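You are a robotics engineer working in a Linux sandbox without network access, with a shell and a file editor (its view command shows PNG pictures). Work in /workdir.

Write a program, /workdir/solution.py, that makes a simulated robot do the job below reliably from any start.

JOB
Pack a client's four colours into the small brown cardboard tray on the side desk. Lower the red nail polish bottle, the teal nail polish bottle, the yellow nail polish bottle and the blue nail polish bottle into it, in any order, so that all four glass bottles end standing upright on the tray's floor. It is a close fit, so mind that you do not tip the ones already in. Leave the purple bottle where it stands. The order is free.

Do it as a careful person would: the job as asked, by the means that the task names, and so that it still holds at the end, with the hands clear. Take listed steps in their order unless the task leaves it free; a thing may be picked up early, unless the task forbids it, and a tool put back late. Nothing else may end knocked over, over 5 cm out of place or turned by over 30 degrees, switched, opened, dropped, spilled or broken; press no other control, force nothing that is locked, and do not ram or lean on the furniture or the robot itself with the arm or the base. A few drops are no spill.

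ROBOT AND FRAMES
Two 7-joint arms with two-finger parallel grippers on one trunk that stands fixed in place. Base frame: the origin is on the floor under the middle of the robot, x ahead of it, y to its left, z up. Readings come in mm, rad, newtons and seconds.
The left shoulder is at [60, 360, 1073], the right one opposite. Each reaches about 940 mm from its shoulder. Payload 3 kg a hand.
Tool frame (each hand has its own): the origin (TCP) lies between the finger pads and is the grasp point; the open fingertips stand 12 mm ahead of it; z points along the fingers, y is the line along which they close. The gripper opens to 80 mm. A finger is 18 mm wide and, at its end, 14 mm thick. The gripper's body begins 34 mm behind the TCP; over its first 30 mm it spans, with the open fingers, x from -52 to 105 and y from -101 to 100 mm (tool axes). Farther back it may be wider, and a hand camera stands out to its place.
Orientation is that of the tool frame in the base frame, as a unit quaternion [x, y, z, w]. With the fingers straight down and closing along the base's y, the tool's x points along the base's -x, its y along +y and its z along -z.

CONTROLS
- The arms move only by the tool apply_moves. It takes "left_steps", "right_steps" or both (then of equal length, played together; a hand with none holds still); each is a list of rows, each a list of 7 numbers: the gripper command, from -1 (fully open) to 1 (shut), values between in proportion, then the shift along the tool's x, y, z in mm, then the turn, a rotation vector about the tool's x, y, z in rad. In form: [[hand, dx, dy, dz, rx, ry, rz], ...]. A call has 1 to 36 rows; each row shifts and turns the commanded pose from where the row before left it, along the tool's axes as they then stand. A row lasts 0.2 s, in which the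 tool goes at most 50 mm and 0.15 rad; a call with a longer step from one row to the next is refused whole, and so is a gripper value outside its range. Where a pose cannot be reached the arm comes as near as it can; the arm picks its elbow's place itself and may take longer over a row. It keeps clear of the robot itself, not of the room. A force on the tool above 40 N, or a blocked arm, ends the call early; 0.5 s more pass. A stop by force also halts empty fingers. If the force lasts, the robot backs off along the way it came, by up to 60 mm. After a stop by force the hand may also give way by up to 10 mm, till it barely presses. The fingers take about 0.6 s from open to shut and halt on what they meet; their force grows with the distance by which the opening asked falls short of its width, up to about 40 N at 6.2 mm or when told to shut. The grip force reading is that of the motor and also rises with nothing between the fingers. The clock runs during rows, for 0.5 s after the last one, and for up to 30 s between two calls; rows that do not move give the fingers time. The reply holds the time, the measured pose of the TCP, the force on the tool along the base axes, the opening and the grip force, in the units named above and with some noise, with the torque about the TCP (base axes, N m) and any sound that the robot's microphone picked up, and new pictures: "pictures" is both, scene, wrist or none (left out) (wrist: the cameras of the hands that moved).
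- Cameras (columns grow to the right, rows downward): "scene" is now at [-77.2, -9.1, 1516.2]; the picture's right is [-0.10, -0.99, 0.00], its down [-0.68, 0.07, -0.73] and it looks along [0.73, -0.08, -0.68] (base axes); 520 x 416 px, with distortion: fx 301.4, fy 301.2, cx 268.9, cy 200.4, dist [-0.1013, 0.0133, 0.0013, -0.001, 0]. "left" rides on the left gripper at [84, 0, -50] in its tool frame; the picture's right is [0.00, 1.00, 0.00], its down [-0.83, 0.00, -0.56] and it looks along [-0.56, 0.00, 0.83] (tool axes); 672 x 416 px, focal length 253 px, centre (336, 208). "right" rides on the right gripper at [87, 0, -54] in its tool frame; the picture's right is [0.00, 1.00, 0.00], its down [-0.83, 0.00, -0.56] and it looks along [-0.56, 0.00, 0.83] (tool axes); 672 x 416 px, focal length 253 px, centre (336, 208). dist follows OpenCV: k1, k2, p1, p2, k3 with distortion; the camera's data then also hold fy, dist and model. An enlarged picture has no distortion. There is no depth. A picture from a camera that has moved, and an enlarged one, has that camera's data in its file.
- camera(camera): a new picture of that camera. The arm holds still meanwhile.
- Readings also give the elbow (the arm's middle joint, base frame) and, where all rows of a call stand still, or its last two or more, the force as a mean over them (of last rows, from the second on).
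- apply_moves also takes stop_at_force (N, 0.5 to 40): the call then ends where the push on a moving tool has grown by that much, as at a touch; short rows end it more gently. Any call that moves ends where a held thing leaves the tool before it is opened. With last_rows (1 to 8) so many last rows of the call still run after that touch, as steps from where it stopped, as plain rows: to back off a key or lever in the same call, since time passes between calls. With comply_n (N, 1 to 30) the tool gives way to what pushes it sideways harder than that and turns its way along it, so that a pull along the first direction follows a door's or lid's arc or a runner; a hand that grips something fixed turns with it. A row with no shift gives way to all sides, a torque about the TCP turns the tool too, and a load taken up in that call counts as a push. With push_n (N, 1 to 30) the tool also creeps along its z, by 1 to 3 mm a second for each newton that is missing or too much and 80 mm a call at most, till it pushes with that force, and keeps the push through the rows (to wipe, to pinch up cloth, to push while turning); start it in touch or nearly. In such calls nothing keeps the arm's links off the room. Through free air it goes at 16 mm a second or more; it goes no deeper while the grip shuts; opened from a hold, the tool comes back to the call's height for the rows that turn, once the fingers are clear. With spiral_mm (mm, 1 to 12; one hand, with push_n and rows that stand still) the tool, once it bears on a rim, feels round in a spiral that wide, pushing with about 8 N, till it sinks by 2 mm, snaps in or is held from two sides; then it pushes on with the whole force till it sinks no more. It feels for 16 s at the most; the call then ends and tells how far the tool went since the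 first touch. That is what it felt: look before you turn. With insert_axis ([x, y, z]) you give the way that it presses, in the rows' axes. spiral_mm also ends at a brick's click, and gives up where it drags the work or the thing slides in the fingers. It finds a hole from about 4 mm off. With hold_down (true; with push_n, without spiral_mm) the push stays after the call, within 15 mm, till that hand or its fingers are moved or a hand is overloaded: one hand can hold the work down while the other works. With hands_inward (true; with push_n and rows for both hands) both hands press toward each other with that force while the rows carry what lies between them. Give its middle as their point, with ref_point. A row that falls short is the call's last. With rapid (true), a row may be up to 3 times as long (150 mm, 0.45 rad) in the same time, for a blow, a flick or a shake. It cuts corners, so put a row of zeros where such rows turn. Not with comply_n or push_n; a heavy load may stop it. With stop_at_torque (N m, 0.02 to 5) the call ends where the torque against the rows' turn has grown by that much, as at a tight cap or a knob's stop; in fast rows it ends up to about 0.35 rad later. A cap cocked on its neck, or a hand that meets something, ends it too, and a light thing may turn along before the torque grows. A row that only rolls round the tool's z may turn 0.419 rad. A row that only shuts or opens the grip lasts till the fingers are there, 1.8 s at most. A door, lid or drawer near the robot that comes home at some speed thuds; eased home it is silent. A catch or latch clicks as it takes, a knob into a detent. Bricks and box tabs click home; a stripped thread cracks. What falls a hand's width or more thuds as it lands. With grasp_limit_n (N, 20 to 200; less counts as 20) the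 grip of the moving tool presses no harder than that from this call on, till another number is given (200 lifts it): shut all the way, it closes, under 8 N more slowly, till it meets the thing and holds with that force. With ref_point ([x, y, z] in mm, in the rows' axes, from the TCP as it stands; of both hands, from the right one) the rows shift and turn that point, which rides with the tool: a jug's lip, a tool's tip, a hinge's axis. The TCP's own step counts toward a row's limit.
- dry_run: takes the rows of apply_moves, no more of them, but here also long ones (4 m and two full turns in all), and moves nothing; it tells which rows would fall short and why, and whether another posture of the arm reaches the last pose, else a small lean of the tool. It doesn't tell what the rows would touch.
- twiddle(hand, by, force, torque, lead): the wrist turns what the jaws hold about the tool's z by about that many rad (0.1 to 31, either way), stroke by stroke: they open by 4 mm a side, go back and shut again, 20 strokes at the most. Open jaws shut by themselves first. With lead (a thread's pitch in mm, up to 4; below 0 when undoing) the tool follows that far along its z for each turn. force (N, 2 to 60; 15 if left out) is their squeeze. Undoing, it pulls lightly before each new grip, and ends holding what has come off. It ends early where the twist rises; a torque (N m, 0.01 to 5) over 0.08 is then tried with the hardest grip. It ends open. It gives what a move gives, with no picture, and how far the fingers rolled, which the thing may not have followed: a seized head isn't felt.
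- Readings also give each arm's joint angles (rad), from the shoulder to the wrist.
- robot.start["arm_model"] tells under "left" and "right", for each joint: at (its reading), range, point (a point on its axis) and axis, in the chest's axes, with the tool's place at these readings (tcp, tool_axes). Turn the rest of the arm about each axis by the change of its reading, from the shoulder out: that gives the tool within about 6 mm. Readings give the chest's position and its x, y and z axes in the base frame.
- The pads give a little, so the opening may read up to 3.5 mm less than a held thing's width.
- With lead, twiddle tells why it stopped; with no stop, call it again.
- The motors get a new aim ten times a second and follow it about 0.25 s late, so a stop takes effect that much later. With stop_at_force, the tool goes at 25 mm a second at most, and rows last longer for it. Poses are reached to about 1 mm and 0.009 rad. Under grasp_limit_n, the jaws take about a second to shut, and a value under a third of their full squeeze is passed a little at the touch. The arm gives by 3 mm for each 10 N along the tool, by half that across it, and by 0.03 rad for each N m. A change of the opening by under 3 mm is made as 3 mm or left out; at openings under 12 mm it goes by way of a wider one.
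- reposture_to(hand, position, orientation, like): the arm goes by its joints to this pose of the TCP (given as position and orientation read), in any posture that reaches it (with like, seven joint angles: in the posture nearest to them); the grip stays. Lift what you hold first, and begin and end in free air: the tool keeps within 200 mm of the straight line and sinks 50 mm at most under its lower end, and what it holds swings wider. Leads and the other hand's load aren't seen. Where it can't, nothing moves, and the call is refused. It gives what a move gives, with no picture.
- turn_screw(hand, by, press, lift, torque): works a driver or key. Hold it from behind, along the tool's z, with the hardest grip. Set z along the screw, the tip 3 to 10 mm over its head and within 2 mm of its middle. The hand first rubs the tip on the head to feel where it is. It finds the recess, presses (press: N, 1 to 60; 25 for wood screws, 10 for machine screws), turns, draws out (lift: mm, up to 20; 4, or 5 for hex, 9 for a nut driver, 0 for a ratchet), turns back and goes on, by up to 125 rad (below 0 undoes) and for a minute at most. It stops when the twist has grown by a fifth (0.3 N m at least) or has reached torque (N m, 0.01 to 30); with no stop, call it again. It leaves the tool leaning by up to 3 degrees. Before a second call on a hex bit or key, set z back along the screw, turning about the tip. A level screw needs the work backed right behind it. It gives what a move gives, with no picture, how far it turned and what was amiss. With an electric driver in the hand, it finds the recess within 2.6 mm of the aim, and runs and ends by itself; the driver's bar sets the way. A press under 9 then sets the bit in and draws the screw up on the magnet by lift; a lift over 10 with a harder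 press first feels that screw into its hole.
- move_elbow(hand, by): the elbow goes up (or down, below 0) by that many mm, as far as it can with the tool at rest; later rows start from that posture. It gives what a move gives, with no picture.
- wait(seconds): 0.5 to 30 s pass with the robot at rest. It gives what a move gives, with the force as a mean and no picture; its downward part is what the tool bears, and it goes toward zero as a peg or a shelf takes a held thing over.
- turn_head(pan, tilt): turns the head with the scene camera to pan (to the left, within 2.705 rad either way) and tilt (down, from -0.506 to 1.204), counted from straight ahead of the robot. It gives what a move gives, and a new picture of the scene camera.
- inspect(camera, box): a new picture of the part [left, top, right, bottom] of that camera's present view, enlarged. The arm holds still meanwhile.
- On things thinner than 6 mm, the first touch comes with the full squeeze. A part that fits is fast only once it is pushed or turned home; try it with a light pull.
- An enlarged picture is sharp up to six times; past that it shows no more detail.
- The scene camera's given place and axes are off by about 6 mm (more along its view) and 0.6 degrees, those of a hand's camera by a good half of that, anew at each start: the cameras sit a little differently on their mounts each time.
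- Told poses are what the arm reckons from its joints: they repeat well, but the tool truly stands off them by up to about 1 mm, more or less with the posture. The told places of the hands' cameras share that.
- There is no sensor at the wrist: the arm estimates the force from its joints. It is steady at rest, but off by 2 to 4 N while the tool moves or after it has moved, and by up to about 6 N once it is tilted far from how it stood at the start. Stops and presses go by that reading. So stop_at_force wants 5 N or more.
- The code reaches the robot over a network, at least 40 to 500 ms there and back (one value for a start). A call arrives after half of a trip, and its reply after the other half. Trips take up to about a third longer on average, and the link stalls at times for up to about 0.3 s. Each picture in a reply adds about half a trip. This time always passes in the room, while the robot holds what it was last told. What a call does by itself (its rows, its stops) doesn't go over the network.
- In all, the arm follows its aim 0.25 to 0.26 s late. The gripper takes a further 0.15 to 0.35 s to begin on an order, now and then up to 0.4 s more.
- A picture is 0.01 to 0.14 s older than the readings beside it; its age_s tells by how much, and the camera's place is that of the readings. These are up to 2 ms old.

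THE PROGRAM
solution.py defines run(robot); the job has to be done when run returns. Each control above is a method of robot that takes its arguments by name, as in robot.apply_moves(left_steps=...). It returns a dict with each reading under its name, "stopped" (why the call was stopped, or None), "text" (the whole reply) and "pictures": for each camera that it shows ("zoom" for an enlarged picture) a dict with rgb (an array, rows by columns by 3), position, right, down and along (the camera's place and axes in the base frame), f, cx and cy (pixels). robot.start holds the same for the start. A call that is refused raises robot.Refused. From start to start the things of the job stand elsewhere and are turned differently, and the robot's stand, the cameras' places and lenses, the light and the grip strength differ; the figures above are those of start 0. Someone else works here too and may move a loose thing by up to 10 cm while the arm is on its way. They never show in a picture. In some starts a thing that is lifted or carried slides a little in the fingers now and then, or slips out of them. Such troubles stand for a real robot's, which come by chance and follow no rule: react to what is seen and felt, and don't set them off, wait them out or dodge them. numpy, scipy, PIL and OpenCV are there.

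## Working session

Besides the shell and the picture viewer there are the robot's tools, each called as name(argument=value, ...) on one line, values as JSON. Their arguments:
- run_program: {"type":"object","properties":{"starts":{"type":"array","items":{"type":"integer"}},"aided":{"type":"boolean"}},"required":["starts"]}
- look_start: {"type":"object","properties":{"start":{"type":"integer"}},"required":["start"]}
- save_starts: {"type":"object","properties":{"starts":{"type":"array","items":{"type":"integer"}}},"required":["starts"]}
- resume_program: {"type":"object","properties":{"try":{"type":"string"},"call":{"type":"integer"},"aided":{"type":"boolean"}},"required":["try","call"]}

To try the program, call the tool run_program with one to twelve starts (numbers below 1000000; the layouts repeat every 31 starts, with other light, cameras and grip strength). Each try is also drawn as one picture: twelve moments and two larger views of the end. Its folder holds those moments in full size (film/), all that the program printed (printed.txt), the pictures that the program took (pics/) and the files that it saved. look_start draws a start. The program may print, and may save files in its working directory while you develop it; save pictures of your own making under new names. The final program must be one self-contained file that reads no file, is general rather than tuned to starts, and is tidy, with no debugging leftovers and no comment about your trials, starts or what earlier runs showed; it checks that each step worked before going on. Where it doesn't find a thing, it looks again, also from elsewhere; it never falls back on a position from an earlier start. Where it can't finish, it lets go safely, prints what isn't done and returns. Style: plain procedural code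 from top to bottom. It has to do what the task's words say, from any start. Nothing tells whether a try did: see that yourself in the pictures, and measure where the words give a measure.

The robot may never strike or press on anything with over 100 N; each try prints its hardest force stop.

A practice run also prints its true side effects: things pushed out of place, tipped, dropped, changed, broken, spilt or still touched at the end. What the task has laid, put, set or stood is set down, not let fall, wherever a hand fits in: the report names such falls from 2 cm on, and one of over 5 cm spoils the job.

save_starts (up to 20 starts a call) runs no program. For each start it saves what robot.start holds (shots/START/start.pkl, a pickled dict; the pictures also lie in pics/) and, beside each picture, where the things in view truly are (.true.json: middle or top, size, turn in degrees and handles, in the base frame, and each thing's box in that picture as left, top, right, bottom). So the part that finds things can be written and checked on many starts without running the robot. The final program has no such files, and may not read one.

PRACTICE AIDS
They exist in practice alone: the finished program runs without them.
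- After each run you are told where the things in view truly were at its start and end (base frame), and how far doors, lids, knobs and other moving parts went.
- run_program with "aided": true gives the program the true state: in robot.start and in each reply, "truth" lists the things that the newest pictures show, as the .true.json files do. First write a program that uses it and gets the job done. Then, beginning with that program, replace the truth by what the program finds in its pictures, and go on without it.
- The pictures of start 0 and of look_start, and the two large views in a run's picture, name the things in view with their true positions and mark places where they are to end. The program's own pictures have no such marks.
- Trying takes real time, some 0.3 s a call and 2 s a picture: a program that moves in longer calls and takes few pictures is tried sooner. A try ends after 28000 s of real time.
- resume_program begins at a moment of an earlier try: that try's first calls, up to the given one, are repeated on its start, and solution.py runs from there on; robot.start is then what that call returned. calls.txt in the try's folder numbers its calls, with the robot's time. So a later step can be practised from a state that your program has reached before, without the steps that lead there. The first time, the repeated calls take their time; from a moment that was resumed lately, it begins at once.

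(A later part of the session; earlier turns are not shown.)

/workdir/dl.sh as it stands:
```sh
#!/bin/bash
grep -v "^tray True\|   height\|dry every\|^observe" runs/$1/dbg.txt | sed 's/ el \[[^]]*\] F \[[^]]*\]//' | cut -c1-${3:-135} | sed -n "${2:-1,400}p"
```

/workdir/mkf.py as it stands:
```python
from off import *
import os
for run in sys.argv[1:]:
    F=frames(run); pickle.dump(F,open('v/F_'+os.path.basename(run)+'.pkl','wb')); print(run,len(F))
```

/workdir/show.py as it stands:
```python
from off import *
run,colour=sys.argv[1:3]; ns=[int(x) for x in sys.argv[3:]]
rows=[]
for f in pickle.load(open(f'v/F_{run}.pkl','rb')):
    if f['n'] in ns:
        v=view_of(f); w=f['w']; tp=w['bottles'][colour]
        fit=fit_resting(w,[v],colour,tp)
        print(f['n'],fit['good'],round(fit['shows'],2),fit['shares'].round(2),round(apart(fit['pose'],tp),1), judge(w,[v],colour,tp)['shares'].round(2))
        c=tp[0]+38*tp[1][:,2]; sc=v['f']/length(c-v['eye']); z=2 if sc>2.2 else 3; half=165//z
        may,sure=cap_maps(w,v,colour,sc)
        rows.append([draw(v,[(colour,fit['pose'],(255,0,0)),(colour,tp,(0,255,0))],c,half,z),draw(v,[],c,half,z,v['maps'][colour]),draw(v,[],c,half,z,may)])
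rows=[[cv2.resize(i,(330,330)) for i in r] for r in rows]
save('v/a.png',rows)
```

run_program(starts=[17,18,19,20,21], aided=true)

```text
start 17: the program ran to its end; ended at 196 s after 81 calls; force stops 0; side effects: none; picture: runs/014_start17/film.png
truly, at the start (base frame, mm): nail polish bottle middle [760.0, 46.0, 789.0], turned -45.0 degrees; trinket tray top [760.0, -123.0, 773.0], turned -47.0 degrees; nail polish bottle middle [654.0, -17.0, 789.0], turned -45.0 degrees; nail polish bottle middle [590.0, -124.0, 789.0], turned -45.0 degrees; nail polish bottle middle [661.0, -237.0, 789.0], turned -45.0 degrees; nail polish bottle cap middle [654.0, -17.0, 826.0], turned -45.0 degrees; nail polish bottle cap middle [661.0, -237.0, 826.0], turned -45.0 degrees; nail polish bottle cap middle [760.0, 46.0, 826.0], turned -45.0 degrees; nail polish bottle cap middle [590.0, -124.0, 826.0], turned -45.0 degrees; nail polish bottle cap middle [824.0, -286.0, 826.0], turned -45.0 degrees; trinket tray middle [760.0, -123.0, 788.0], turned -45.0 degrees; nail polish bottle middle [824.0, -286.0, 789.0], turned -45.0 degrees; nail art chest first left drawer middle [425.0, -666.0, 907.0], slid to 0.0 (shut 0.0, open 92.0); nail art chest second left drawer middle [425.0, -666.0, 858.0], slid to 0.0 (shut 0.0, open 92.0); nail art chest third left drawer middle [425.0, -666.0, 809.0], slid to 0.0 (shut 0.0, open 92.0); nail art chest fourth left drawer middle [425.0, -666.0, 760.0], slid to -0.0 (shut 0.0, open 92.0)
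truly, at the end (base frame, mm): nail polish bottle middle [794.0, -126.0, 792.0], turned -59.0 degrees; trinket tray top [760.0, -123.0, 773.0], turned -47.0 degrees; nail polish bottle middle [757.0, -90.0, 792.0], turned -134.0 degrees; nail polish bottle middle [727.0, -119.0, 792.0], turned -40.0 degrees; nail polish bottle middle [765.0, -157.0, 792.0], turned -50.0 degrees; nail art chest first left drawer middle [425.0, -666.0, 907.0], slid to 0.0 (shut 0.0, open 92.0); nail art chest second left drawer middle [425.0, -666.0, 858.0], slid to 0.0 (shut 0.0, open 92.0); nail art chest third left drawer middle [425.0, -666.0, 809.0], slid to 0.0 (shut 0.0, open 92.0); nail art chest first centre drawer middle [355.0, -736.0, 907.0], slid to 0.0 (shut 0.0, open 92.0); nail art chest fourth left drawer middle [425.0, -666.0, 760.0], slid to -0.0 (shut 0.0, open 92.0); nail art chest second centre drawer middle [355.0, -736.0, 858.0], slid to 0.0 (shut 0.0, open 92.0); nail art chest middle [361.0, -742.0, 840.0], turned -135.0 degrees; nail art chest third centre drawer middle [355.0, -736.0, 809.0], slid to 0.0 (shut 0.0, open 92.0); nail polish bottle cap middle [727.0, -119.0, 829.0], turned -40.0 degrees
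truly, parts that move: nail art chest first left drawer slides from 0 (shut) to 92 (open) mm: 0 at the start, 0 to 0 on the way, 0 at the end; nail art chest second left drawer slides from 0 (shut) to 92 (open) mm: 0 at the start, 0 to 0 on the way, 0 at the end; nail art chest third left drawer slides from 0 (shut) to 92 (open) mm: 0 at the start, 0 to 0 on the way, 0 at the end; nail art chest fourth left drawer slides from 0 (shut) to 92 (open) mm: -0 at the start, -0 to -0 on the way, -0 at the end; nail art chest first centre drawer slides from 0 (shut) to 92 (open) mm: 0 at the start, 0 to 0 on the way, 0 at the end; nail art chest second centre drawer slides from 0 (shut) to 92 (open) mm: 0 at the start, 0 to 0 on the way, 0 at the end; nail art chest third centre drawer slides from 0 (shut) to 92 (open) mm: 0 at the start, 0 to 0 on the way, 0 at the end
The teal bottle slipped out of the fingers.
All four bottles stand in the tray.

start 18: the program ran to its end; ended at 475 s after 184 calls; force stops 0; side effects: none; picture: runs/014_start18/film.png
truly, at the start (base frame, mm): nail polish bottle middle [707.0, 43.0, 789.0], turned -45.0 degrees; trinket tray top [707.0, -127.0, 773.0], turned -47.0 degrees; nail polish bottle middle [601.0, -21.0, 789.0], turned -45.0 degrees; nail polish bottle middle [537.0, -127.0, 789.0], turned -45.0 degrees; nail polish bottle middle [608.0, -240.0, 789.0], turned -45.0 degrees; nail polish bottle cap middle [608.0, -240.0, 826.0], turned -45.0 degrees; nail polish bottle cap middle [771.0, -290.0, 826.0], turned -45.0 degrees; nail polish bottle cap middle [537.0, -127.0, 826.0], turned -45.0 degrees; nail polish bottle middle [771.0, -290.0, 789.0], turned -45.0 degrees; trinket tray middle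 [707.0, -127.0, 788.0], turned -45.0 degrees; nail polish bottle cap middle [601.0, -21.0, 826.0], turned -45.0 degrees; nail polish bottle cap middle [707.0, 43.0, 826.0], turned -45.0 degrees; nail art chest first left drawer middle [460.0, -702.0, 907.0], slid to 0.0 (shut 0.0, open 92.0); nail art chest second left drawer middle [460.0, -702.0, 858.0], slid to 0.0 (shut 0.0, open 92.0)
truly, at the end (base frame, mm): nail polish bottle middle [741.0, -131.0, 792.0], turned -60.0 degrees; trinket tray top [707.0, -127.0, 773.0], turned -47.0 degrees; nail polish bottle middle [703.0, -94.0, 792.0], turned -43.0 degrees; nail polish bottle middle [673.0, -123.0, 792.0], turned -52.0 degrees; nail polish bottle middle [711.0, -160.0, 792.0], turned -38.0 degrees; nail art chest first left drawer middle [460.0, -702.0, 907.0], slid to 0.0 (shut 0.0, open 92.0); nail art chest second left drawer middle [460.0, -702.0, 858.0], slid to 0.0 (shut 0.0, open 92.0); nail art chest third left drawer middle [460.0, -702.0, 809.0], slid to 0.0 (shut 0.0, open 92.0); nail polish bottle cap middle [673.0, -123.0, 829.0], turned -52.0 degrees; nail polish bottle cap middle [711.0, -160.0, 829.0], turned -38.0 degrees; nail polish bottle cap middle [771.0, -290.0, 826.0], turned -45.0 degrees; nail art chest first centre drawer middle [390.0, -772.0, 907.0], slid to 0.0 (shut 0.0, open 92.0); nail art chest fourth left drawer middle [460.0, -702.0, 760.0], slid to -0.0 (shut 0.0, open 92.0); nail polish bottle middle [771.0, -290.0, 789.0], turned -45.0 degrees; nail art chest second centre drawer middle [390.0, -772.0, 858.0], slid to 0.0 (shut 0.0, open 92.0); nail polish bottle cap middle [703.0, -94.0, 829.0], turned -43.0 degrees
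truly, parts that move: nail art chest first left drawer slides from 0 (shut) to 92 (open) mm: 0 at the start, 0 to 0 on the way, 0 at the end; nail art chest second left drawer slides from 0 (shut) to 92 (open) mm: 0 at the start, 0 to 0 on the way, 0 at the end; nail art chest third left drawer slides from 0 (shut) to 92 (open) mm: 0 at the start, 0 to 0 on the way, 0 at the end; nail art chest first centre drawer slides from 0 (shut) to 92 (open) mm: 0 at the start, 0 to 0 on the way, 0 at the end; nail art chest fourth left drawer slides from 0 (shut) to 92 (open) mm: -0 at the start, -0 to -0 on the way, -0 at the end; nail art chest second centre drawer slides from 0 (shut) to 92 (open) mm: 0 at the start, 0 to 0 on the way, 0 at the end
The blue bottle slipped out of the fingers.
All four bottles stand in the tray.

start 19: the program ran to its end; ended at 111 s after 31 calls; force stops 0; side effects: desk polish tipped; desk polish was dropped, not set down; picture: runs/014_start19/film.png
truly, at the start (base frame, mm): nail polish bottle middle [787.0, 19.0, 789.0], turned -45.0 degrees; trinket tray top [787.0, -151.0, 773.0], turned -47.0 degrees; nail polish bottle middle [681.0, -45.0, 789.0], turned -45.0 degrees; nail polish bottle middle [617.0, -151.0, 789.0], turned -45.0 degrees; nail polish bottle middle [688.0, -264.0, 789.0], turned -45.0 degrees; nail polish bottle cap middle [688.0, -264.0, 826.0], turned -45.0 degrees; nail polish bottle cap middle [617.0, -151.0, 826.0], turned -45.0 degrees; nail polish bottle cap middle [681.0, -45.0, 826.0], turned -45.0 degrees; nail polish bottle cap middle [787.0, 19.0, 826.0], turned -45.0 degrees; nail art chest first left drawer middle [424.0, -667.0, 907.0], slid to 0.0 (shut 0.0,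 open 92.0); nail polish bottle cap middle [851.0, -313.0, 826.0], turned -45.0 degrees; nail art chest second left drawer middle [424.0, -667.0, 858.0], slid to 0.0 (shut 0.0, open 92.0); nail polish bottle middle [851.0, -313.0, 789.0], turned -45.0 degrees; trinket tray middle [787.0, -151.0, 788.0], turned -45.0 degrees; nail art chest third left drawer middle [424.0, -667.0, 809.0], slid to 0.0 (shut 0.0, open 92.0); nail art chest fourth left drawer middle [424.0, -667.0, 760.0], slid to -0.0 (shut 0.0, open 92.0)
truly, at the end (base frame, mm): nail polish bottle middle [795.0, -145.0, 788.0], turned -45.0 degrees; trinket tray top [786.0, -153.0, 773.0], turned -47.0 degrees; nail polish bottle middle [681.0, -45.0, 789.0], turned -45.0 degrees; nail polish bottle middle [617.0, -151.0, 789.0], turned -45.0 degrees; nail polish bottle middle [688.0, -264.0, 789.0], turned -45.0 degrees; nail art chest first left drawer middle [424.0, -667.0, 907.0], slid to 0.0 (shut 0.0, open 92.0); nail art chest second left drawer middle [424.0, -667.0, 858.0], slid to 0.0 (shut 0.0, open 92.0); nail polish bottle cap middle [617.0, -151.0, 826.0], turned -45.0 degrees; nail polish bottle cap middle [688.0, -264.0, 826.0], turned -45.0 degrees; nail art chest third left drawer middle [424.0, -667.0, 809.0], slid to 0.0 (shut 0.0, open 92.0); nail art chest first centre drawer middle [355.0, -736.0, 907.0], slid to 0.0 (shut 0.0, open 92.0); nail art chest fourth left drawer middle [424.0, -667.0, 760.0], slid to -0.0 (shut 0.0, open 92.0); nail art chest second centre drawer middle [355.0, -736.0, 858.0], slid to 0.0 (shut 0.0, open 92.0); nail art chest middle [361.0, -742.0, 840.0], turned -135.0 degrees; nail art chest third centre drawer middle [355.0, -736.0, 809.0],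 slid to 0.0 (shut 0.0, open 92.0)
truly, parts that move: nail art chest first left drawer slides from 0 (shut) to 92 (open) mm: 0 at the start, 0 to 0 on the way, 0 at the end; nail art chest second left drawer slides from 0 (shut) to 92 (open) mm: 0 at the start, 0 to 0 on the way, 0 at the end; nail art chest third left drawer slides from 0 (shut) to 92 (open) mm: 0 at the start, 0 to 0 on the way, 0 at the end; nail art chest fourth left drawer slides from 0 (shut) to 92 (open) mm: -0 at the start, -0 to -0 on the way, -0 at the end; nail art chest first centre drawer slides from 0 (shut) to 92 (open) mm: 0 at the start, 0 to 0 on the way, 0 at the end; nail art chest second centre drawer slides from 0 (shut) to 92 (open) mm: 0 at the start, 0 to 0 on the way, 0 at the end; nail art chest third centre drawer slides from 0 (shut) to 92 (open) mm: 0 at the start, 0 to 0 on the way, 0 at the end
The red bottle slipped out of the fingers.
Not seen standing in the tray: red, teal, yellow, blue

start 20: the program ran to its end; ended at 159 s after 57 calls; force stops 0; side effects: desk polish tipped; picture: runs/014_start20/film.png
truly, at the start (base frame, mm): nail polish bottle middle [797.0, 203.0, 789.0], turned -45.0 degrees; trinket tray top [797.0, 33.0, 773.0], turned -47.0 degrees; nail polish bottle middle [691.0, 139.0, 789.0], turned -45.0 degrees; nail polish bottle middle [627.0, 33.0, 789.0], turned -45.0 degrees; nail polish bottle middle [698.0, -80.0, 789.0], turned -45.0 degrees; nail polish bottle cap middle [698.0, -80.0, 826.0], turned -45.0 degrees; nail polish bottle cap middle [691.0, 139.0, 826.0], turned -45.0 degrees; nail polish bottle cap middle [627.0, 33.0, 826.0], turned -45.0 degrees; nail polish bottle cap middle [797.0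, 203.0, 826.0], turned -45.0 degrees; nail polish bottle cap middle [861.0, -129.0, 826.0], turned -45.0 degrees; nail polish bottle middle [861.0, -129.0, 789.0], turned -45.0 degrees; trinket tray middle [797.0, 33.0, 788.0], turned -45.0 degrees
truly, at the end (base frame, mm): nail polish bottle middle [862.0, 106.0, 785.0], turned 151.0 degrees; trinket tray top [797.0, 33.0, 773.0], turned -47.0 degrees; nail polish bottle middle [791.0, 67.0, 792.0], turned -46.0 degrees; nail polish bottle middle [764.0, 37.0, 792.0], turned -44.0 degrees; nail polish bottle middle [803.0, 0.0, 792.0], turned -20.0 degrees; nail art chest first left drawer middle [424.0, -667.0, 907.0], slid to 0.0 (shut 0.0, open 92.0); nail art chest second left drawer middle [424.0, -667.0, 858.0], slid to 0.0 (shut 0.0, open 92.0); nail art chest third left drawer middle [424.0, -667.0, 809.0], slid to 0.0 (shut 0.0, open 92.0); nail art chest first centre drawer middle [355.0, -736.0, 907.0], slid to 0.0 (shut 0.0, open 92.0); nail art chest fourth left drawer middle [424.0, -667.0, 760.0], slid to -0.0 (shut 0.0, open 92.0); nail art chest second centre drawer middle [355.0, -736.0, 858.0], slid to 0.0 (shut 0.0, open 92.0); nail art chest middle [361.0, -742.0, 840.0], turned -135.0 degrees; nail art chest third centre drawer middle [355.0, -736.0, 809.0], slid to 0.0 (shut 0.0, open 92.0)
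truly, parts that move: nail art chest first left drawer slides from 0 (shut) to 92 (open) mm: 0 at the start, 0 to 0 on the way, 0 at the end; nail art chest second left drawer slides from 0 (shut) to 92 (open) mm: 0 at the start, 0 to 0 on the way, 0 at the end; nail art chest third left drawer slides from 0 (shut) to 92 (open) mm: 0 at the start, 0 to 0 on the way, 0 at the end; nail art chest first centre drawer slides from 0 (shut) to 92 (open) mm: 0 at the start, 0 to 0 on the way, 0 at the end; nail art chest fourth left drawer slides from 0 (shut) to 92 (open) mm: -0 at the start, -0 to -0 on the way, -0 at the end; nail art chest second centre drawer slides from 0 (shut) to 92 (open) mm: 0 at the start, 0 to 0 on the way, 0 at the end; nail art chest third centre drawer slides from 0 (shut) to 92 (open) mm: 0 at the start, 0 to 0 on the way, 0 at the end
The red bottle slipped out of the fingers.
Not seen standing in the tray: red

start 21: the program ran to its end; ended at 214 s after 84 calls; force stops 0; side effects: none; picture: runs/014_start21/film.png
truly, at the start (base frame, mm): nail polish bottle middle [704.0, 111.0, 789.0], turned -45.0 degrees; trinket tray top [704.0, -59.0, 773.0], turned -47.0 degrees; nail polish bottle middle [598.0, 47.0, 789.0], turned -45.0 degrees; nail polish bottle middle [535.0, -59.0, 789.0], turned -45.0 degrees; nail polish bottle middle [605.0, -172.0, 789.0], turned -45.0 degrees; nail polish bottle cap middle [605.0, -172.0, 826.0], turned -45.0 degrees; nail polish bottle cap middle [535.0, -59.0, 826.0], turned -45.0 degrees; nail polish bottle cap middle [598.0, 47.0, 826.0], turned -45.0 degrees; nail polish bottle cap middle [768.0, -222.0, 826.0], turned -45.0 degrees; trinket tray middle [704.0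, -59.0, 788.0], turned -45.0 degrees; nail polish bottle cap middle [704.0, 111.0, 826.0], turned -45.0 degrees; nail polish bottle middle [768.0, -222.0, 789.0], turned -45.0 degrees; nail art chest first left drawer middle [460.0, -631.0, 907.0], slid to 0.0 (shut 0.0, open 92.0)
truly, at the end (base frame, mm): nail polish bottle middle [739.0, -64.0, 792.0], turned -60.0 degrees; trinket tray top [705.0, -59.0, 773.0], turned -47.0 degrees; nail polish bottle middle [699.0, -26.0, 792.0], turned -45.0 degrees; nail polish bottle middle [671.0, -56.0, 792.0], turned 46.0 degrees; nail polish bottle middle [708.0, -92.0, 792.0], turned -40.0 degrees; nail art chest first left drawer middle [460.0, -631.0, 907.0], slid to 0.0 (shut 0.0, open 92.0); nail art chest second left drawer middle [460.0, -631.0, 858.0], slid to 0.0 (shut 0.0, open 92.0); nail art chest third left drawer middle [460.0, -631.0, 809.0], slid to 0.0 (shut 0.0, open 92.0); nail art chest first centre drawer middle [390.0, -701.0, 907.0], slid to 0.0 (shut 0.0, open 92.0); nail art chest second centre drawer middle [390.0, -701.0, 858.0], slid to 0.0 (shut 0.0, open 92.0); nail art chest fourth left drawer middle [460.0, -631.0, 760.0], slid to -0.0 (shut 0.0, open 92.0); nail art chest middle [396.0, -707.0, 840.0], turned -135.0 degrees; nail art chest third centre drawer middle [390.0, -701.0, 809.0], slid to 0.0 (shut 0.0, open 92.0); nail art chest fourth centre drawer middle [390.0, -701.0, 760.0], slid to -0.0 (shut 0.0, open 92.0); nail art chest first right drawer middle [320.0, -771.0, 907.0], slid to 0.0 (shut 0.0, open 92.0); nail polish bottle cap middle [768.0, -222.0, 826.0], turned -45.0 degrees
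truly, parts that move: nail art chest first left drawer slides from 0 (shut) to 92 (open) mm: 0 at the start, 0 to 0 on the way, 0 at the end; nail art chest second left drawer slides from 0 (shut) to 92 (open) mm: 0 at the start, 0 to 0 on the way, 0 at the end; nail art chest third left drawer slides from 0 (shut) to 92 (open) mm: 0 at the start, 0 to 0 on the way, 0 at the end; nail art chest fourth left drawer slides from 0 (shut) to 92 (open) mm: -0 at the start, -0 to -0 on the way, -0 at the end; nail art chest fourth centre drawer slides from 0 (shut) to 92 (open) mm: -0 at the start, -0 to -0 on the way, -0 at the end; nail art chest first centre drawer slides from 0 (shut) to 92 (open) mm: 0 at the start, 0 to 0 on the way, 0 at the end; nail art chest second centre drawer slides from 0 (shut) to 92 (open) mm: 0 at the start, 0 to 0 on the way, 0 at the end; nail art chest third centre drawer slides from 0 (shut) to 92 (open) mm: 0 at the start, 0 to 0 on the way, 0 at the end
The yellow bottle slipped out of the fingers.
All four bottles stand in the tray.
```

```bash
cd /workdir; for s in 17 19 20 21; do echo == $s; ./dl.sh 014_start$s | sed -n '/FORCED/,$p' | grep "FORCED\|PLAN\|SURV\|tilt [1-9][0-9]\|stopped\|tray\|touch" | cut -c1-140 | head -14; done; echo; ./dl.sh 014_start18 | sed -n '/FORCED/,$p' | grep "FORCED\|PLAN\|SURV\|tilt [1-9][0-9]\|stopped\|tray\|touch\|dry" | cut -c1-140 | head -60
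```

```text
== 17
FORCED DROP 2 14
      teal [ 664.5 -100.2  782.5] tilt 90 head 124 | err [-0.5 -0.2  0.5] tilt 90 yaw -144.0
PLAN ('teal', 'right', None, '[640.3 -82.9 789. ] tilt 0 head 0', [(83, 48), (86, 42)]) 2.8s
      teal [665.7 -99.  782.5] tilt 90 head 126 | err [0.7 1.  0.5] tilt 90 yaw -144.0
in hand teal [ 666.1 -100.1  799.6] tilt 91 head 126 | err [1.1 0.9 0.6] tilt 90 yaw -146.0 grip at 58.6
touch 3.6
PLAN ('teal', 'right', 2, '[755.8 -90.1 792. ] tilt 0 head -44', [(35, 7), (15, 7)]) 0.3s
touch -0.2
PLAN ('yellow', 'right', 3, '[ 727.8 -119.6  792. ] tilt 0 head -44', [(4, 7), (-6, 7)]) 0.1s
  #65 t=160.4 right rows 6 p [728.1, -119.3, 831.4] gap 16.3 stopped in row 6 (right hand): the force on the tool changed by as much as
touch 0.2
PLAN ('blue', 'right', 1, '[ 764.9 -156.1  792. ] tilt 0 head -45', [(2, 7), (11, 7)]) 0.1s
  #76 t=180.6 right rows 6 p [765.2, -156.7, 831.3] gap 16.3 stopped in row 6 (right hand): the force on the tool changed by as much as
touch 0.1
== 19
FORCED DROP 1 11
      red [ 793.4 -146.9  788. ] tilt 90 head -135 | err [-1.6 -1.9  0. ] tilt 90 yaw -45.0
PLAN ('red', 'right', None, '[546.6 -32.7 785. ] tilt 90 head -150', [(149, 8), (184, 8)]) 2.2s
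      red [ 796.6 -143.2  788. ] tilt 90 head -135 | err [1.6 1.8 0. ] tilt 90 yaw -45.0
      red [ 793.5 -147.3  788. ] tilt 90 head -135 | err [-1.5 -2.3  0. ] tilt 90 yaw -45.0
PLAN None 2.2s
      red [ 794.4 -146.6  788. ] tilt 90 head -133 | err [-0.6 -1.6  0. ] tilt 90 yaw -45.0
PLAN None 2.6s
== 20
FORCED DROP 1 33
      red [861.8 105.8 785. ] tilt 90 head 61 | err [-0.2 -0.2  0. ] tilt 90 yaw 151.0
PLAN ('teal', 'left', 2, '[793.9  66.7 792. ] tilt 0 head -45', [(-4, 14), (-3, 14)]) 3.4s
touch 0.6
PLAN ('blue', 'left', 1, '[801.7   0.9 792. ] tilt 0 head -45', [(5, 21), (21, 21)]) 3.1s
touch 0.6
PLAN ('yellow', 'left', 3, '[764.9  36.7 792. ] tilt 0 head -44', [(35, 7), (30, 7)]) 3.5s
  #52 t=132.1 left rows 6 p [766.2, 37.0, 831.2] gap 16.0 stopped in row 6 (left hand): the force on the tool changed by as much as was
touch 1.4
PLAN None 3.4s
      red [862.4 107.  785. ] tilt 90 head 61 | err [0.4 1.  0. ] tilt 90 yaw 151.0
PLAN None 4.6s
== 21
FORCED DROP 3 16
      yellow [607.2 -66.2 782.5] tilt 90 head -152 | err [-0.8 -0.2  0.5] tilt 90 yaw -63.0
PLAN ('blue', 'right', 1, '[707.7 -91.6 792. ] tilt 0 head -44', [(-1, 7), (-3, 7)]) 2.5s
touch -0.7
PLAN ('yellow', 'left', None, '[624.2  20.9 789. ] tilt 0 head 0', [(68, 41), (121, 49)]) 2.9s
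      yellow [607.6 -67.1 782.5] tilt 90 head -153 | err [-0.4 -1.1  0.5] tilt 90 yaw -63.0
in hand yellow [607.5 -66.5 832.5] tilt 91 head -153 | err [-0.5 -0.5  1.5] tilt 90 yaw -63.0 grip at 57.6
touch 3.4
PLAN ('yellow', 'left', 3, '[671.  -55.3 792. ] tilt 0 head -46', [(-10, 7), (39, 7)]) 0.1s
touch -1.1
PLAN None 0.0s
PLAN None 0.0s

FORCED DROP 1 47
PLAN ('red', 'right', 0, '[ 740.  -130.2  792. ] tilt 0 head -44', [(2, 7), (3, 7)]) 0.4s
PLAN ('red', 'right', 0, '[ 739.7 -130.6  792. ] tilt 0 head -45', [(2, 7), (4, 7)]) 0.5s
PLAN ('red', 'right', 0, '[ 740.  -130.5  792. ] tilt 0 head -44', [(2, 7), (3, 7)]) 0.6s
PLAN ('red', 'right', 0, '[ 739.6 -130.5  792. ] tilt 0 head -44', [(2, 7), (3, 7)]) 0.5s
PLAN ('red', 'right', 0, '[ 739.4 -130.4  792. ] tilt 0 head -44', [(2, 7), (3, 7)]) 0.4s
PLAN ('red', 'right', 0, '[ 739.4 -130.4  792. ] tilt 0 head -44', [(2, 7), (3, 7)]) 0.6s
PLAN ('red', 'right', 0, '[ 739.8 -130.7  792. ] tilt 0 head -44', [(2, 7), (3, 7)]) 0.5s
PLAN ('blue', 'right', 1, '[ 711. -160.  792.] tilt 0 head -44', [(5, 7), (2, 7)]) 0.6s
  #64 t=179.5 right rows 5 p [710.4, -159.8, 831.1] gap 16.2 stopped in row 5 (right hand): the force on the tool changed by as much as
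touch -0.6
PLAN ('red', 'right', 0, '[ 740.2 -130.8  792. ] tilt 0 head -46', [(2, 7), (4, 7)]) 0.4s
PLAN ('red', 'right', 0, '[ 740.  -130.5  792. ] tilt 0 head -44', [(2, 7), (3, 7)]) 0.4s
PLAN ('red', 'right', 0, '[ 739.8 -130.7  792. ] tilt 0 head -44', [(2, 7), (3, 7)]) 0.3s
PLAN ('red', 'right', 0, '[ 740.  -130.5  792. ] tilt 0 head -44', [(2, 7), (3, 7)]) 0.3s
PLAN ('red', 'right', 0, '[ 739.8 -130.7  792. ] tilt 0 head -44', [(2, 7), (3, 7)]) 0.3s
PLAN ('red', 'right', 0, '[ 739.8 -130.7  792. ] tilt 0 head -44', [(2, 7), (3, 7)]) 0.4s
PLAN ('red', 'right', 0, '[ 740.  -130.5  792. ] tilt 0 head -44', [(2, 7), (3, 7)]) 0.3s
PLAN ('red', 'right', 0, '[ 739.8 -130.4  792. ] tilt 0 head -44', [(2, 7), (3, 7)]) 0.3s
PLAN ('red', 'right', 0, '[ 739.8 -130.4  792. ] tilt 0 head -44', [(2, 7), (3, 7)]) 0.3s
PLAN ('red', 'right', 0, '[ 739.8 -130.7  792. ] tilt 0 head -44', [(2, 7), (3, 7)]) 0.3s
PLAN ('red', 'right', 0, '[ 739.8 -130.7  792. ] tilt 0 head -44', [(2, 7), (3, 7)]) 0.4s
PLAN ('red', 'right', 0, '[ 739.6 -130.9  792. ] tilt 0 head -44', [(2, 7), (3, 7)]) 0.3s
PLAN ('red', 'right', 0, '[ 739.6 -130.9  792. ] tilt 0 head -44', [(2, 7), (3, 7)]) 0.4s
PLAN ('red', 'right', 0, '[ 740.  -130.9  792. ] tilt 0 head -44', [(2, 7), (3, 7)]) 0.4s
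PLAN ('red', 'right', 0, '[ 739.8 -130.4  792. ] tilt 0 head -44', [(2, 7), (3, 7)]) 0.3s
PLAN ('red', 'right', 0, '[ 739.6 -130.8  792. ] tilt 0 head -45', [(2, 7), (4, 7)]) 0.4s
PLAN ('red', 'right', 0, '[ 739.8 -130.7  792. ] tilt 0 head -44', [(2, 7), (3, 7)]) 0.4s
PLAN ('red', 'right', 0, '[ 739.8 -130.7  792. ] tilt 0 head -44', [(2, 7), (3, 7)]) 0.4s
PLAN ('red', 'right', 0, '[ 740.  -130.2  792. ] tilt 0 head -44', [(2, 7), (3, 7)]) 0.3s
PLAN ('red', 'right', 0, '[ 740.1 -130.4  792. ] tilt 0 head -44', [(2, 7), (3, 7)]) 0.3s
PLAN ('red', 'right', 0, '[ 740.  -130.5  792. ] tilt 0 head -44', [(2, 7), (3, 7)]) 0.3s
  #155 t=411.4 right rows 6 p [741.0, -130.5, 831.1] gap 16.0 stopped in row 6 (right hand): the force on the tool changed by as much a
touch 0.4
PLAN ('yellow', 'right', 3, '[ 674.5 -123.3  792. ] tilt 0 head -44', [(-2, 7), (16, 7)]) 0.2s
PLAN ('yellow', 'right', 3, '[ 674.5 -123.3  792. ] tilt 0 head -44', [(14, 7), (16, 7)]) 0.2s
  #168 t=436.4 right rows 6 p [674.1, -123.4, 831.4] gap 16.3 stopped in row 6 (right hand): the force on the tool changed by as much a
touch 1.1
PLAN ('teal', 'right', 2, '[703.7 -94.2 792. ] tilt 0 head -45', [(19, 7), (7, 7)]) 0.1s
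  #179 t=458.1 right rows 6 p [703.4, -93.5, 830.9] gap 16.3 stopped in row 6 (right hand): the force on the tool changed by as much as
touch -0.3
PLAN None 0.0s
PLAN None 0.0s
```

```bash
cd /workdir; export OMP_NUM_THREADS=1; python mkf.py runs/014_start* ; cut -c1-175 runs/014_start18/dbg.txt | sed 's/ el \[[^]]*\]//' | sed -n '14,48p'; cut -c1-175 runs/014_start19/dbg.txt | sed 's/ el \[[^]]*\]//' | sed -n '/FORCED/,$p' | grep -v "^      [btyp]" | head -30
```

```text
runs/014_start17 38
runs/014_start18 117
runs/014_start19 13
runs/014_start20 24
runs/014_start21 36
  #8 t=24.2 right rows 3 p [671.1, -177.9, 930.3] gap 70.0 F [0.7, 2.0, 0.1]  PIC
observe 2 focus None doubtful  4.1s
      red [707.5  42.8 789. ] tilt 0 head 0 | err [ 0.5 -0.2  0. ] tilt 0 yaw -45.0
      teal [601.  -20.5 789. ] tilt 0 head 44 | err [-0.   0.5  0. ] tilt 0 yaw -45.0
      purple [ 770.9 -289.6  789. ] tilt 0 head 0 | err [-0.1  0.4  0. ] tilt 0 yaw -45.0
SURVEY True [ 707.6 -127.1  770. ] ['red', 'teal', 'yellow', 'blue', 'purple']
PLAN ('red', 'right', 0, '[ 740.5 -131.   792. ] tilt 0 head -45', [(2, 7), (4, 7)]) 0.4s
  #9 dry every row is in reach
  #10 t=32.5 right rows 8 p [707.4, 43.0, 900.4] gap 34.0 F [0.4, 1.5, 0.4]  PIC
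tray True [ 707.2 -127.1  770. ] -45.0
observe 1 focus red doubtful {'yellow'} 0.4s
      red [707.3  42.7 789. ] tilt 0 head 0 | err [ 0.3 -0.3  0. ] tilt 0 yaw -45.0
  #11 t=36.0 right rows 9 p [479.3, -123.3, 919.4] gap 70.0 F [0.4, 1.2, -0.2]  PIC
  #12 t=37.8 right rows 3 p [513.3, -183.4, 920.3] gap 70.0 F [1.9, 1.9, -1.7]  PIC
tray True [ 707.2 -127.1  770. ] -45.0
tray True [ 707.2 -127.1  770. ] -45.0
observe 2 focus None doubtful  3.0s
      yellow [ 538.7 -127.4  789. ] tilt 0 head 47 | err [ 1.7 -0.4  0. ] tilt 0 yaw -45.0
      blue [ 608.2 -239.8  789. ] tilt 0 head 0 | err [0.2 0.2 0. ] tilt 0 yaw -45.0
PLAN ('red', 'right', 0, '[ 740.1 -131.   792. ] tilt 0 head -45', [(2, 7), (4, 7)]) 0.6s
  #13 dry every row is in reach
  #14 t=44.8 right rows 10 p [707.6, 44.2, 901.7] gap 34.0 F [1.7, -0.3, -0.4]  PIC
tray True [ 707.  -126.9  770. ] -45.0
observe 1 focus red doubtful {'yellow'} 0.5s
      red [707.1  42.6 789. ] tilt 0 head 0 | err [ 0.1 -0.4  0. ] tilt 0 yaw -45.0
  #15 t=48.3 right rows 9 p [478.0, -122.2, 920.9] gap 70.0 F [2.2, 0.8, -0.6]  PIC
  #16 t=50.2 right rows 3 p [514.3, -181.9, 920.0] gap 70.0 F [-0.1, 2.9, -2.0]  PIC
tray True [ 707.  -126.9  770. ] -45.0
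tray True [ 707.  -126.9  770. ] -45.0
observe 2 focus None doubtful  2.9s
      yellow [ 538.9 -127.5  789. ] tilt 0 head 49 | err [ 1.9 -0.5  0. ] tilt 0 yaw -45.0
      blue [ 608.3 -239.6  789. ] tilt 0 head 0 | err [0.3 0.4 0. ] tilt 0 yaw -45.0
PLAN ('blue', 'right', 1, '[ 710.9 -159.8  792. ] tilt 0 head -45', [(2, 7), (2, 7)]) 0.6s
  #17 dry every row is in reach
  #18 t=56.1 right rows 5 p [608.3, -239.6, 901.2] gap 34.0 F [0.5, 0.9, -1.9]  PIC
FORCED DROP 1 11
  #17 t=49.9 right rows 16 p [817.4, -132.8, 874.3] gap 28.2 F [0.5, 0.2, -1.6]  
  #18 t=51.2 right rows 3 p [817.1, -133.0, 902.7] gap 0.0 F [0.9, -1.3, -2.5]  
  #19 wait
  #20 t=54.6 right rows 3 p [759.0, -116.9, 919.6] gap 70.4 F [0.7, 0.7, -2.2]  PIC
  #21 t=56.3 right rows 3 p [783.4, -183.1, 919.7] gap 70.4 F [-0.2, -0.3, -2.0]  PIC
tray True [ 786.8 -152.5  770. ] -44.5
tray True [ 786.6 -152.7  770. ] -45.0
observe 2 focus None doubtful  7.1s
      red [ 793.4 -146.9  788. ] tilt 90 head -135 | err [-1.6 -1.9  0. ] tilt 90 yaw -45.0
PLAN ('red', 'right', None, '[546.6 -32.7 785. ] tilt 90 head -150', [(149, 8), (184, 8)]) 2.2s
  #22 dry every row is in reach
  #23 t=72.4 right rows 24 p [765.7, -174.8, 901.7] gap 34.2 F [-0.7, -1.5, -0.8]  PIC
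tray True [ 786.4 -152.9  770. ] -45.5
observe 1 focus red doubtful  0.3s
      red [ 796.6 -143.2  788. ] tilt 90 head -135 | err [1.6 1.8 0. ] tilt 90 yaw -45.0
  #24 t=74.8 right rows 4 p [769.2, -170.7, 833.7] gap 34.2 F [0.0, -1.0, -1.0]  
  #25 t=77.7 right rows 11 p [768.7, -170.9, 787.6] gap 34.2 F [0.2, -1.1, 0.1]  PIC
  #26 t=80.2 right rows 7 p [769.0, -170.6, 901.6] gap 34.2 F [-0.9, -0.3, -1.4]  
  #27 t=85.9 right rows 24 p [752.0, -114.3, 920.0] gap 70.4 F [-0.2, -1.0, -1.8]  PIC
  #28 t=87.6 right rows 3 p [775.9, -178.8, 919.4] gap 70.4 F [1.9, -0.5, -1.1]  PIC
tray True [ 786.4 -153.2  770. ] -45.0
tray True [ 786.1 -153.2  770. ] -45.0
observe 2 focus None doubtful  6.0s
      red [ 793.5 -147.3  788. ] tilt 90 head -135 | err [-1.5 -2.3  0. ] tilt 90 yaw -45.0
PLAN None 2.2s
  #29 t=97.9 right rows 3 p [728.0, -137.0, 920.1] gap 70.4 F [0.8, -2.0, -0.6]  PIC
  #30 t=99.7 right rows 3 p [752.0, -203.0, 919.4] gap 70.4 F [1.3, -0.6, -1.1]  PIC
tray True [ 786.1 -153.6  770. ] -45.0
tray True [ 786.3 -153.4  770. ] -45.0
```

```bash
cd /workdir; export OMP_NUM_THREADS=1; python show.py 014_start18 yellow 10; cp v/a.png v/a1.png; python show.py 014_start19 red 23 25;  python -c "
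import cv2,numpy as np
cv2.imwrite('v/a.png',np.vstack([cv2.imread('v/a%s.png'%k) for k in ('1','')]))"
```

```text
10 False 0.87 [0.77 0.57 1.  ] 2.8 [0.7  0.59 0.99]
23 True 1 [0.94 0.76 0.97] 2.3 [0.91 0.74 0.97]
25 False 0.4 [0.4  0.6  0.58] 32.7 [0.54 0.32 0.97]
```

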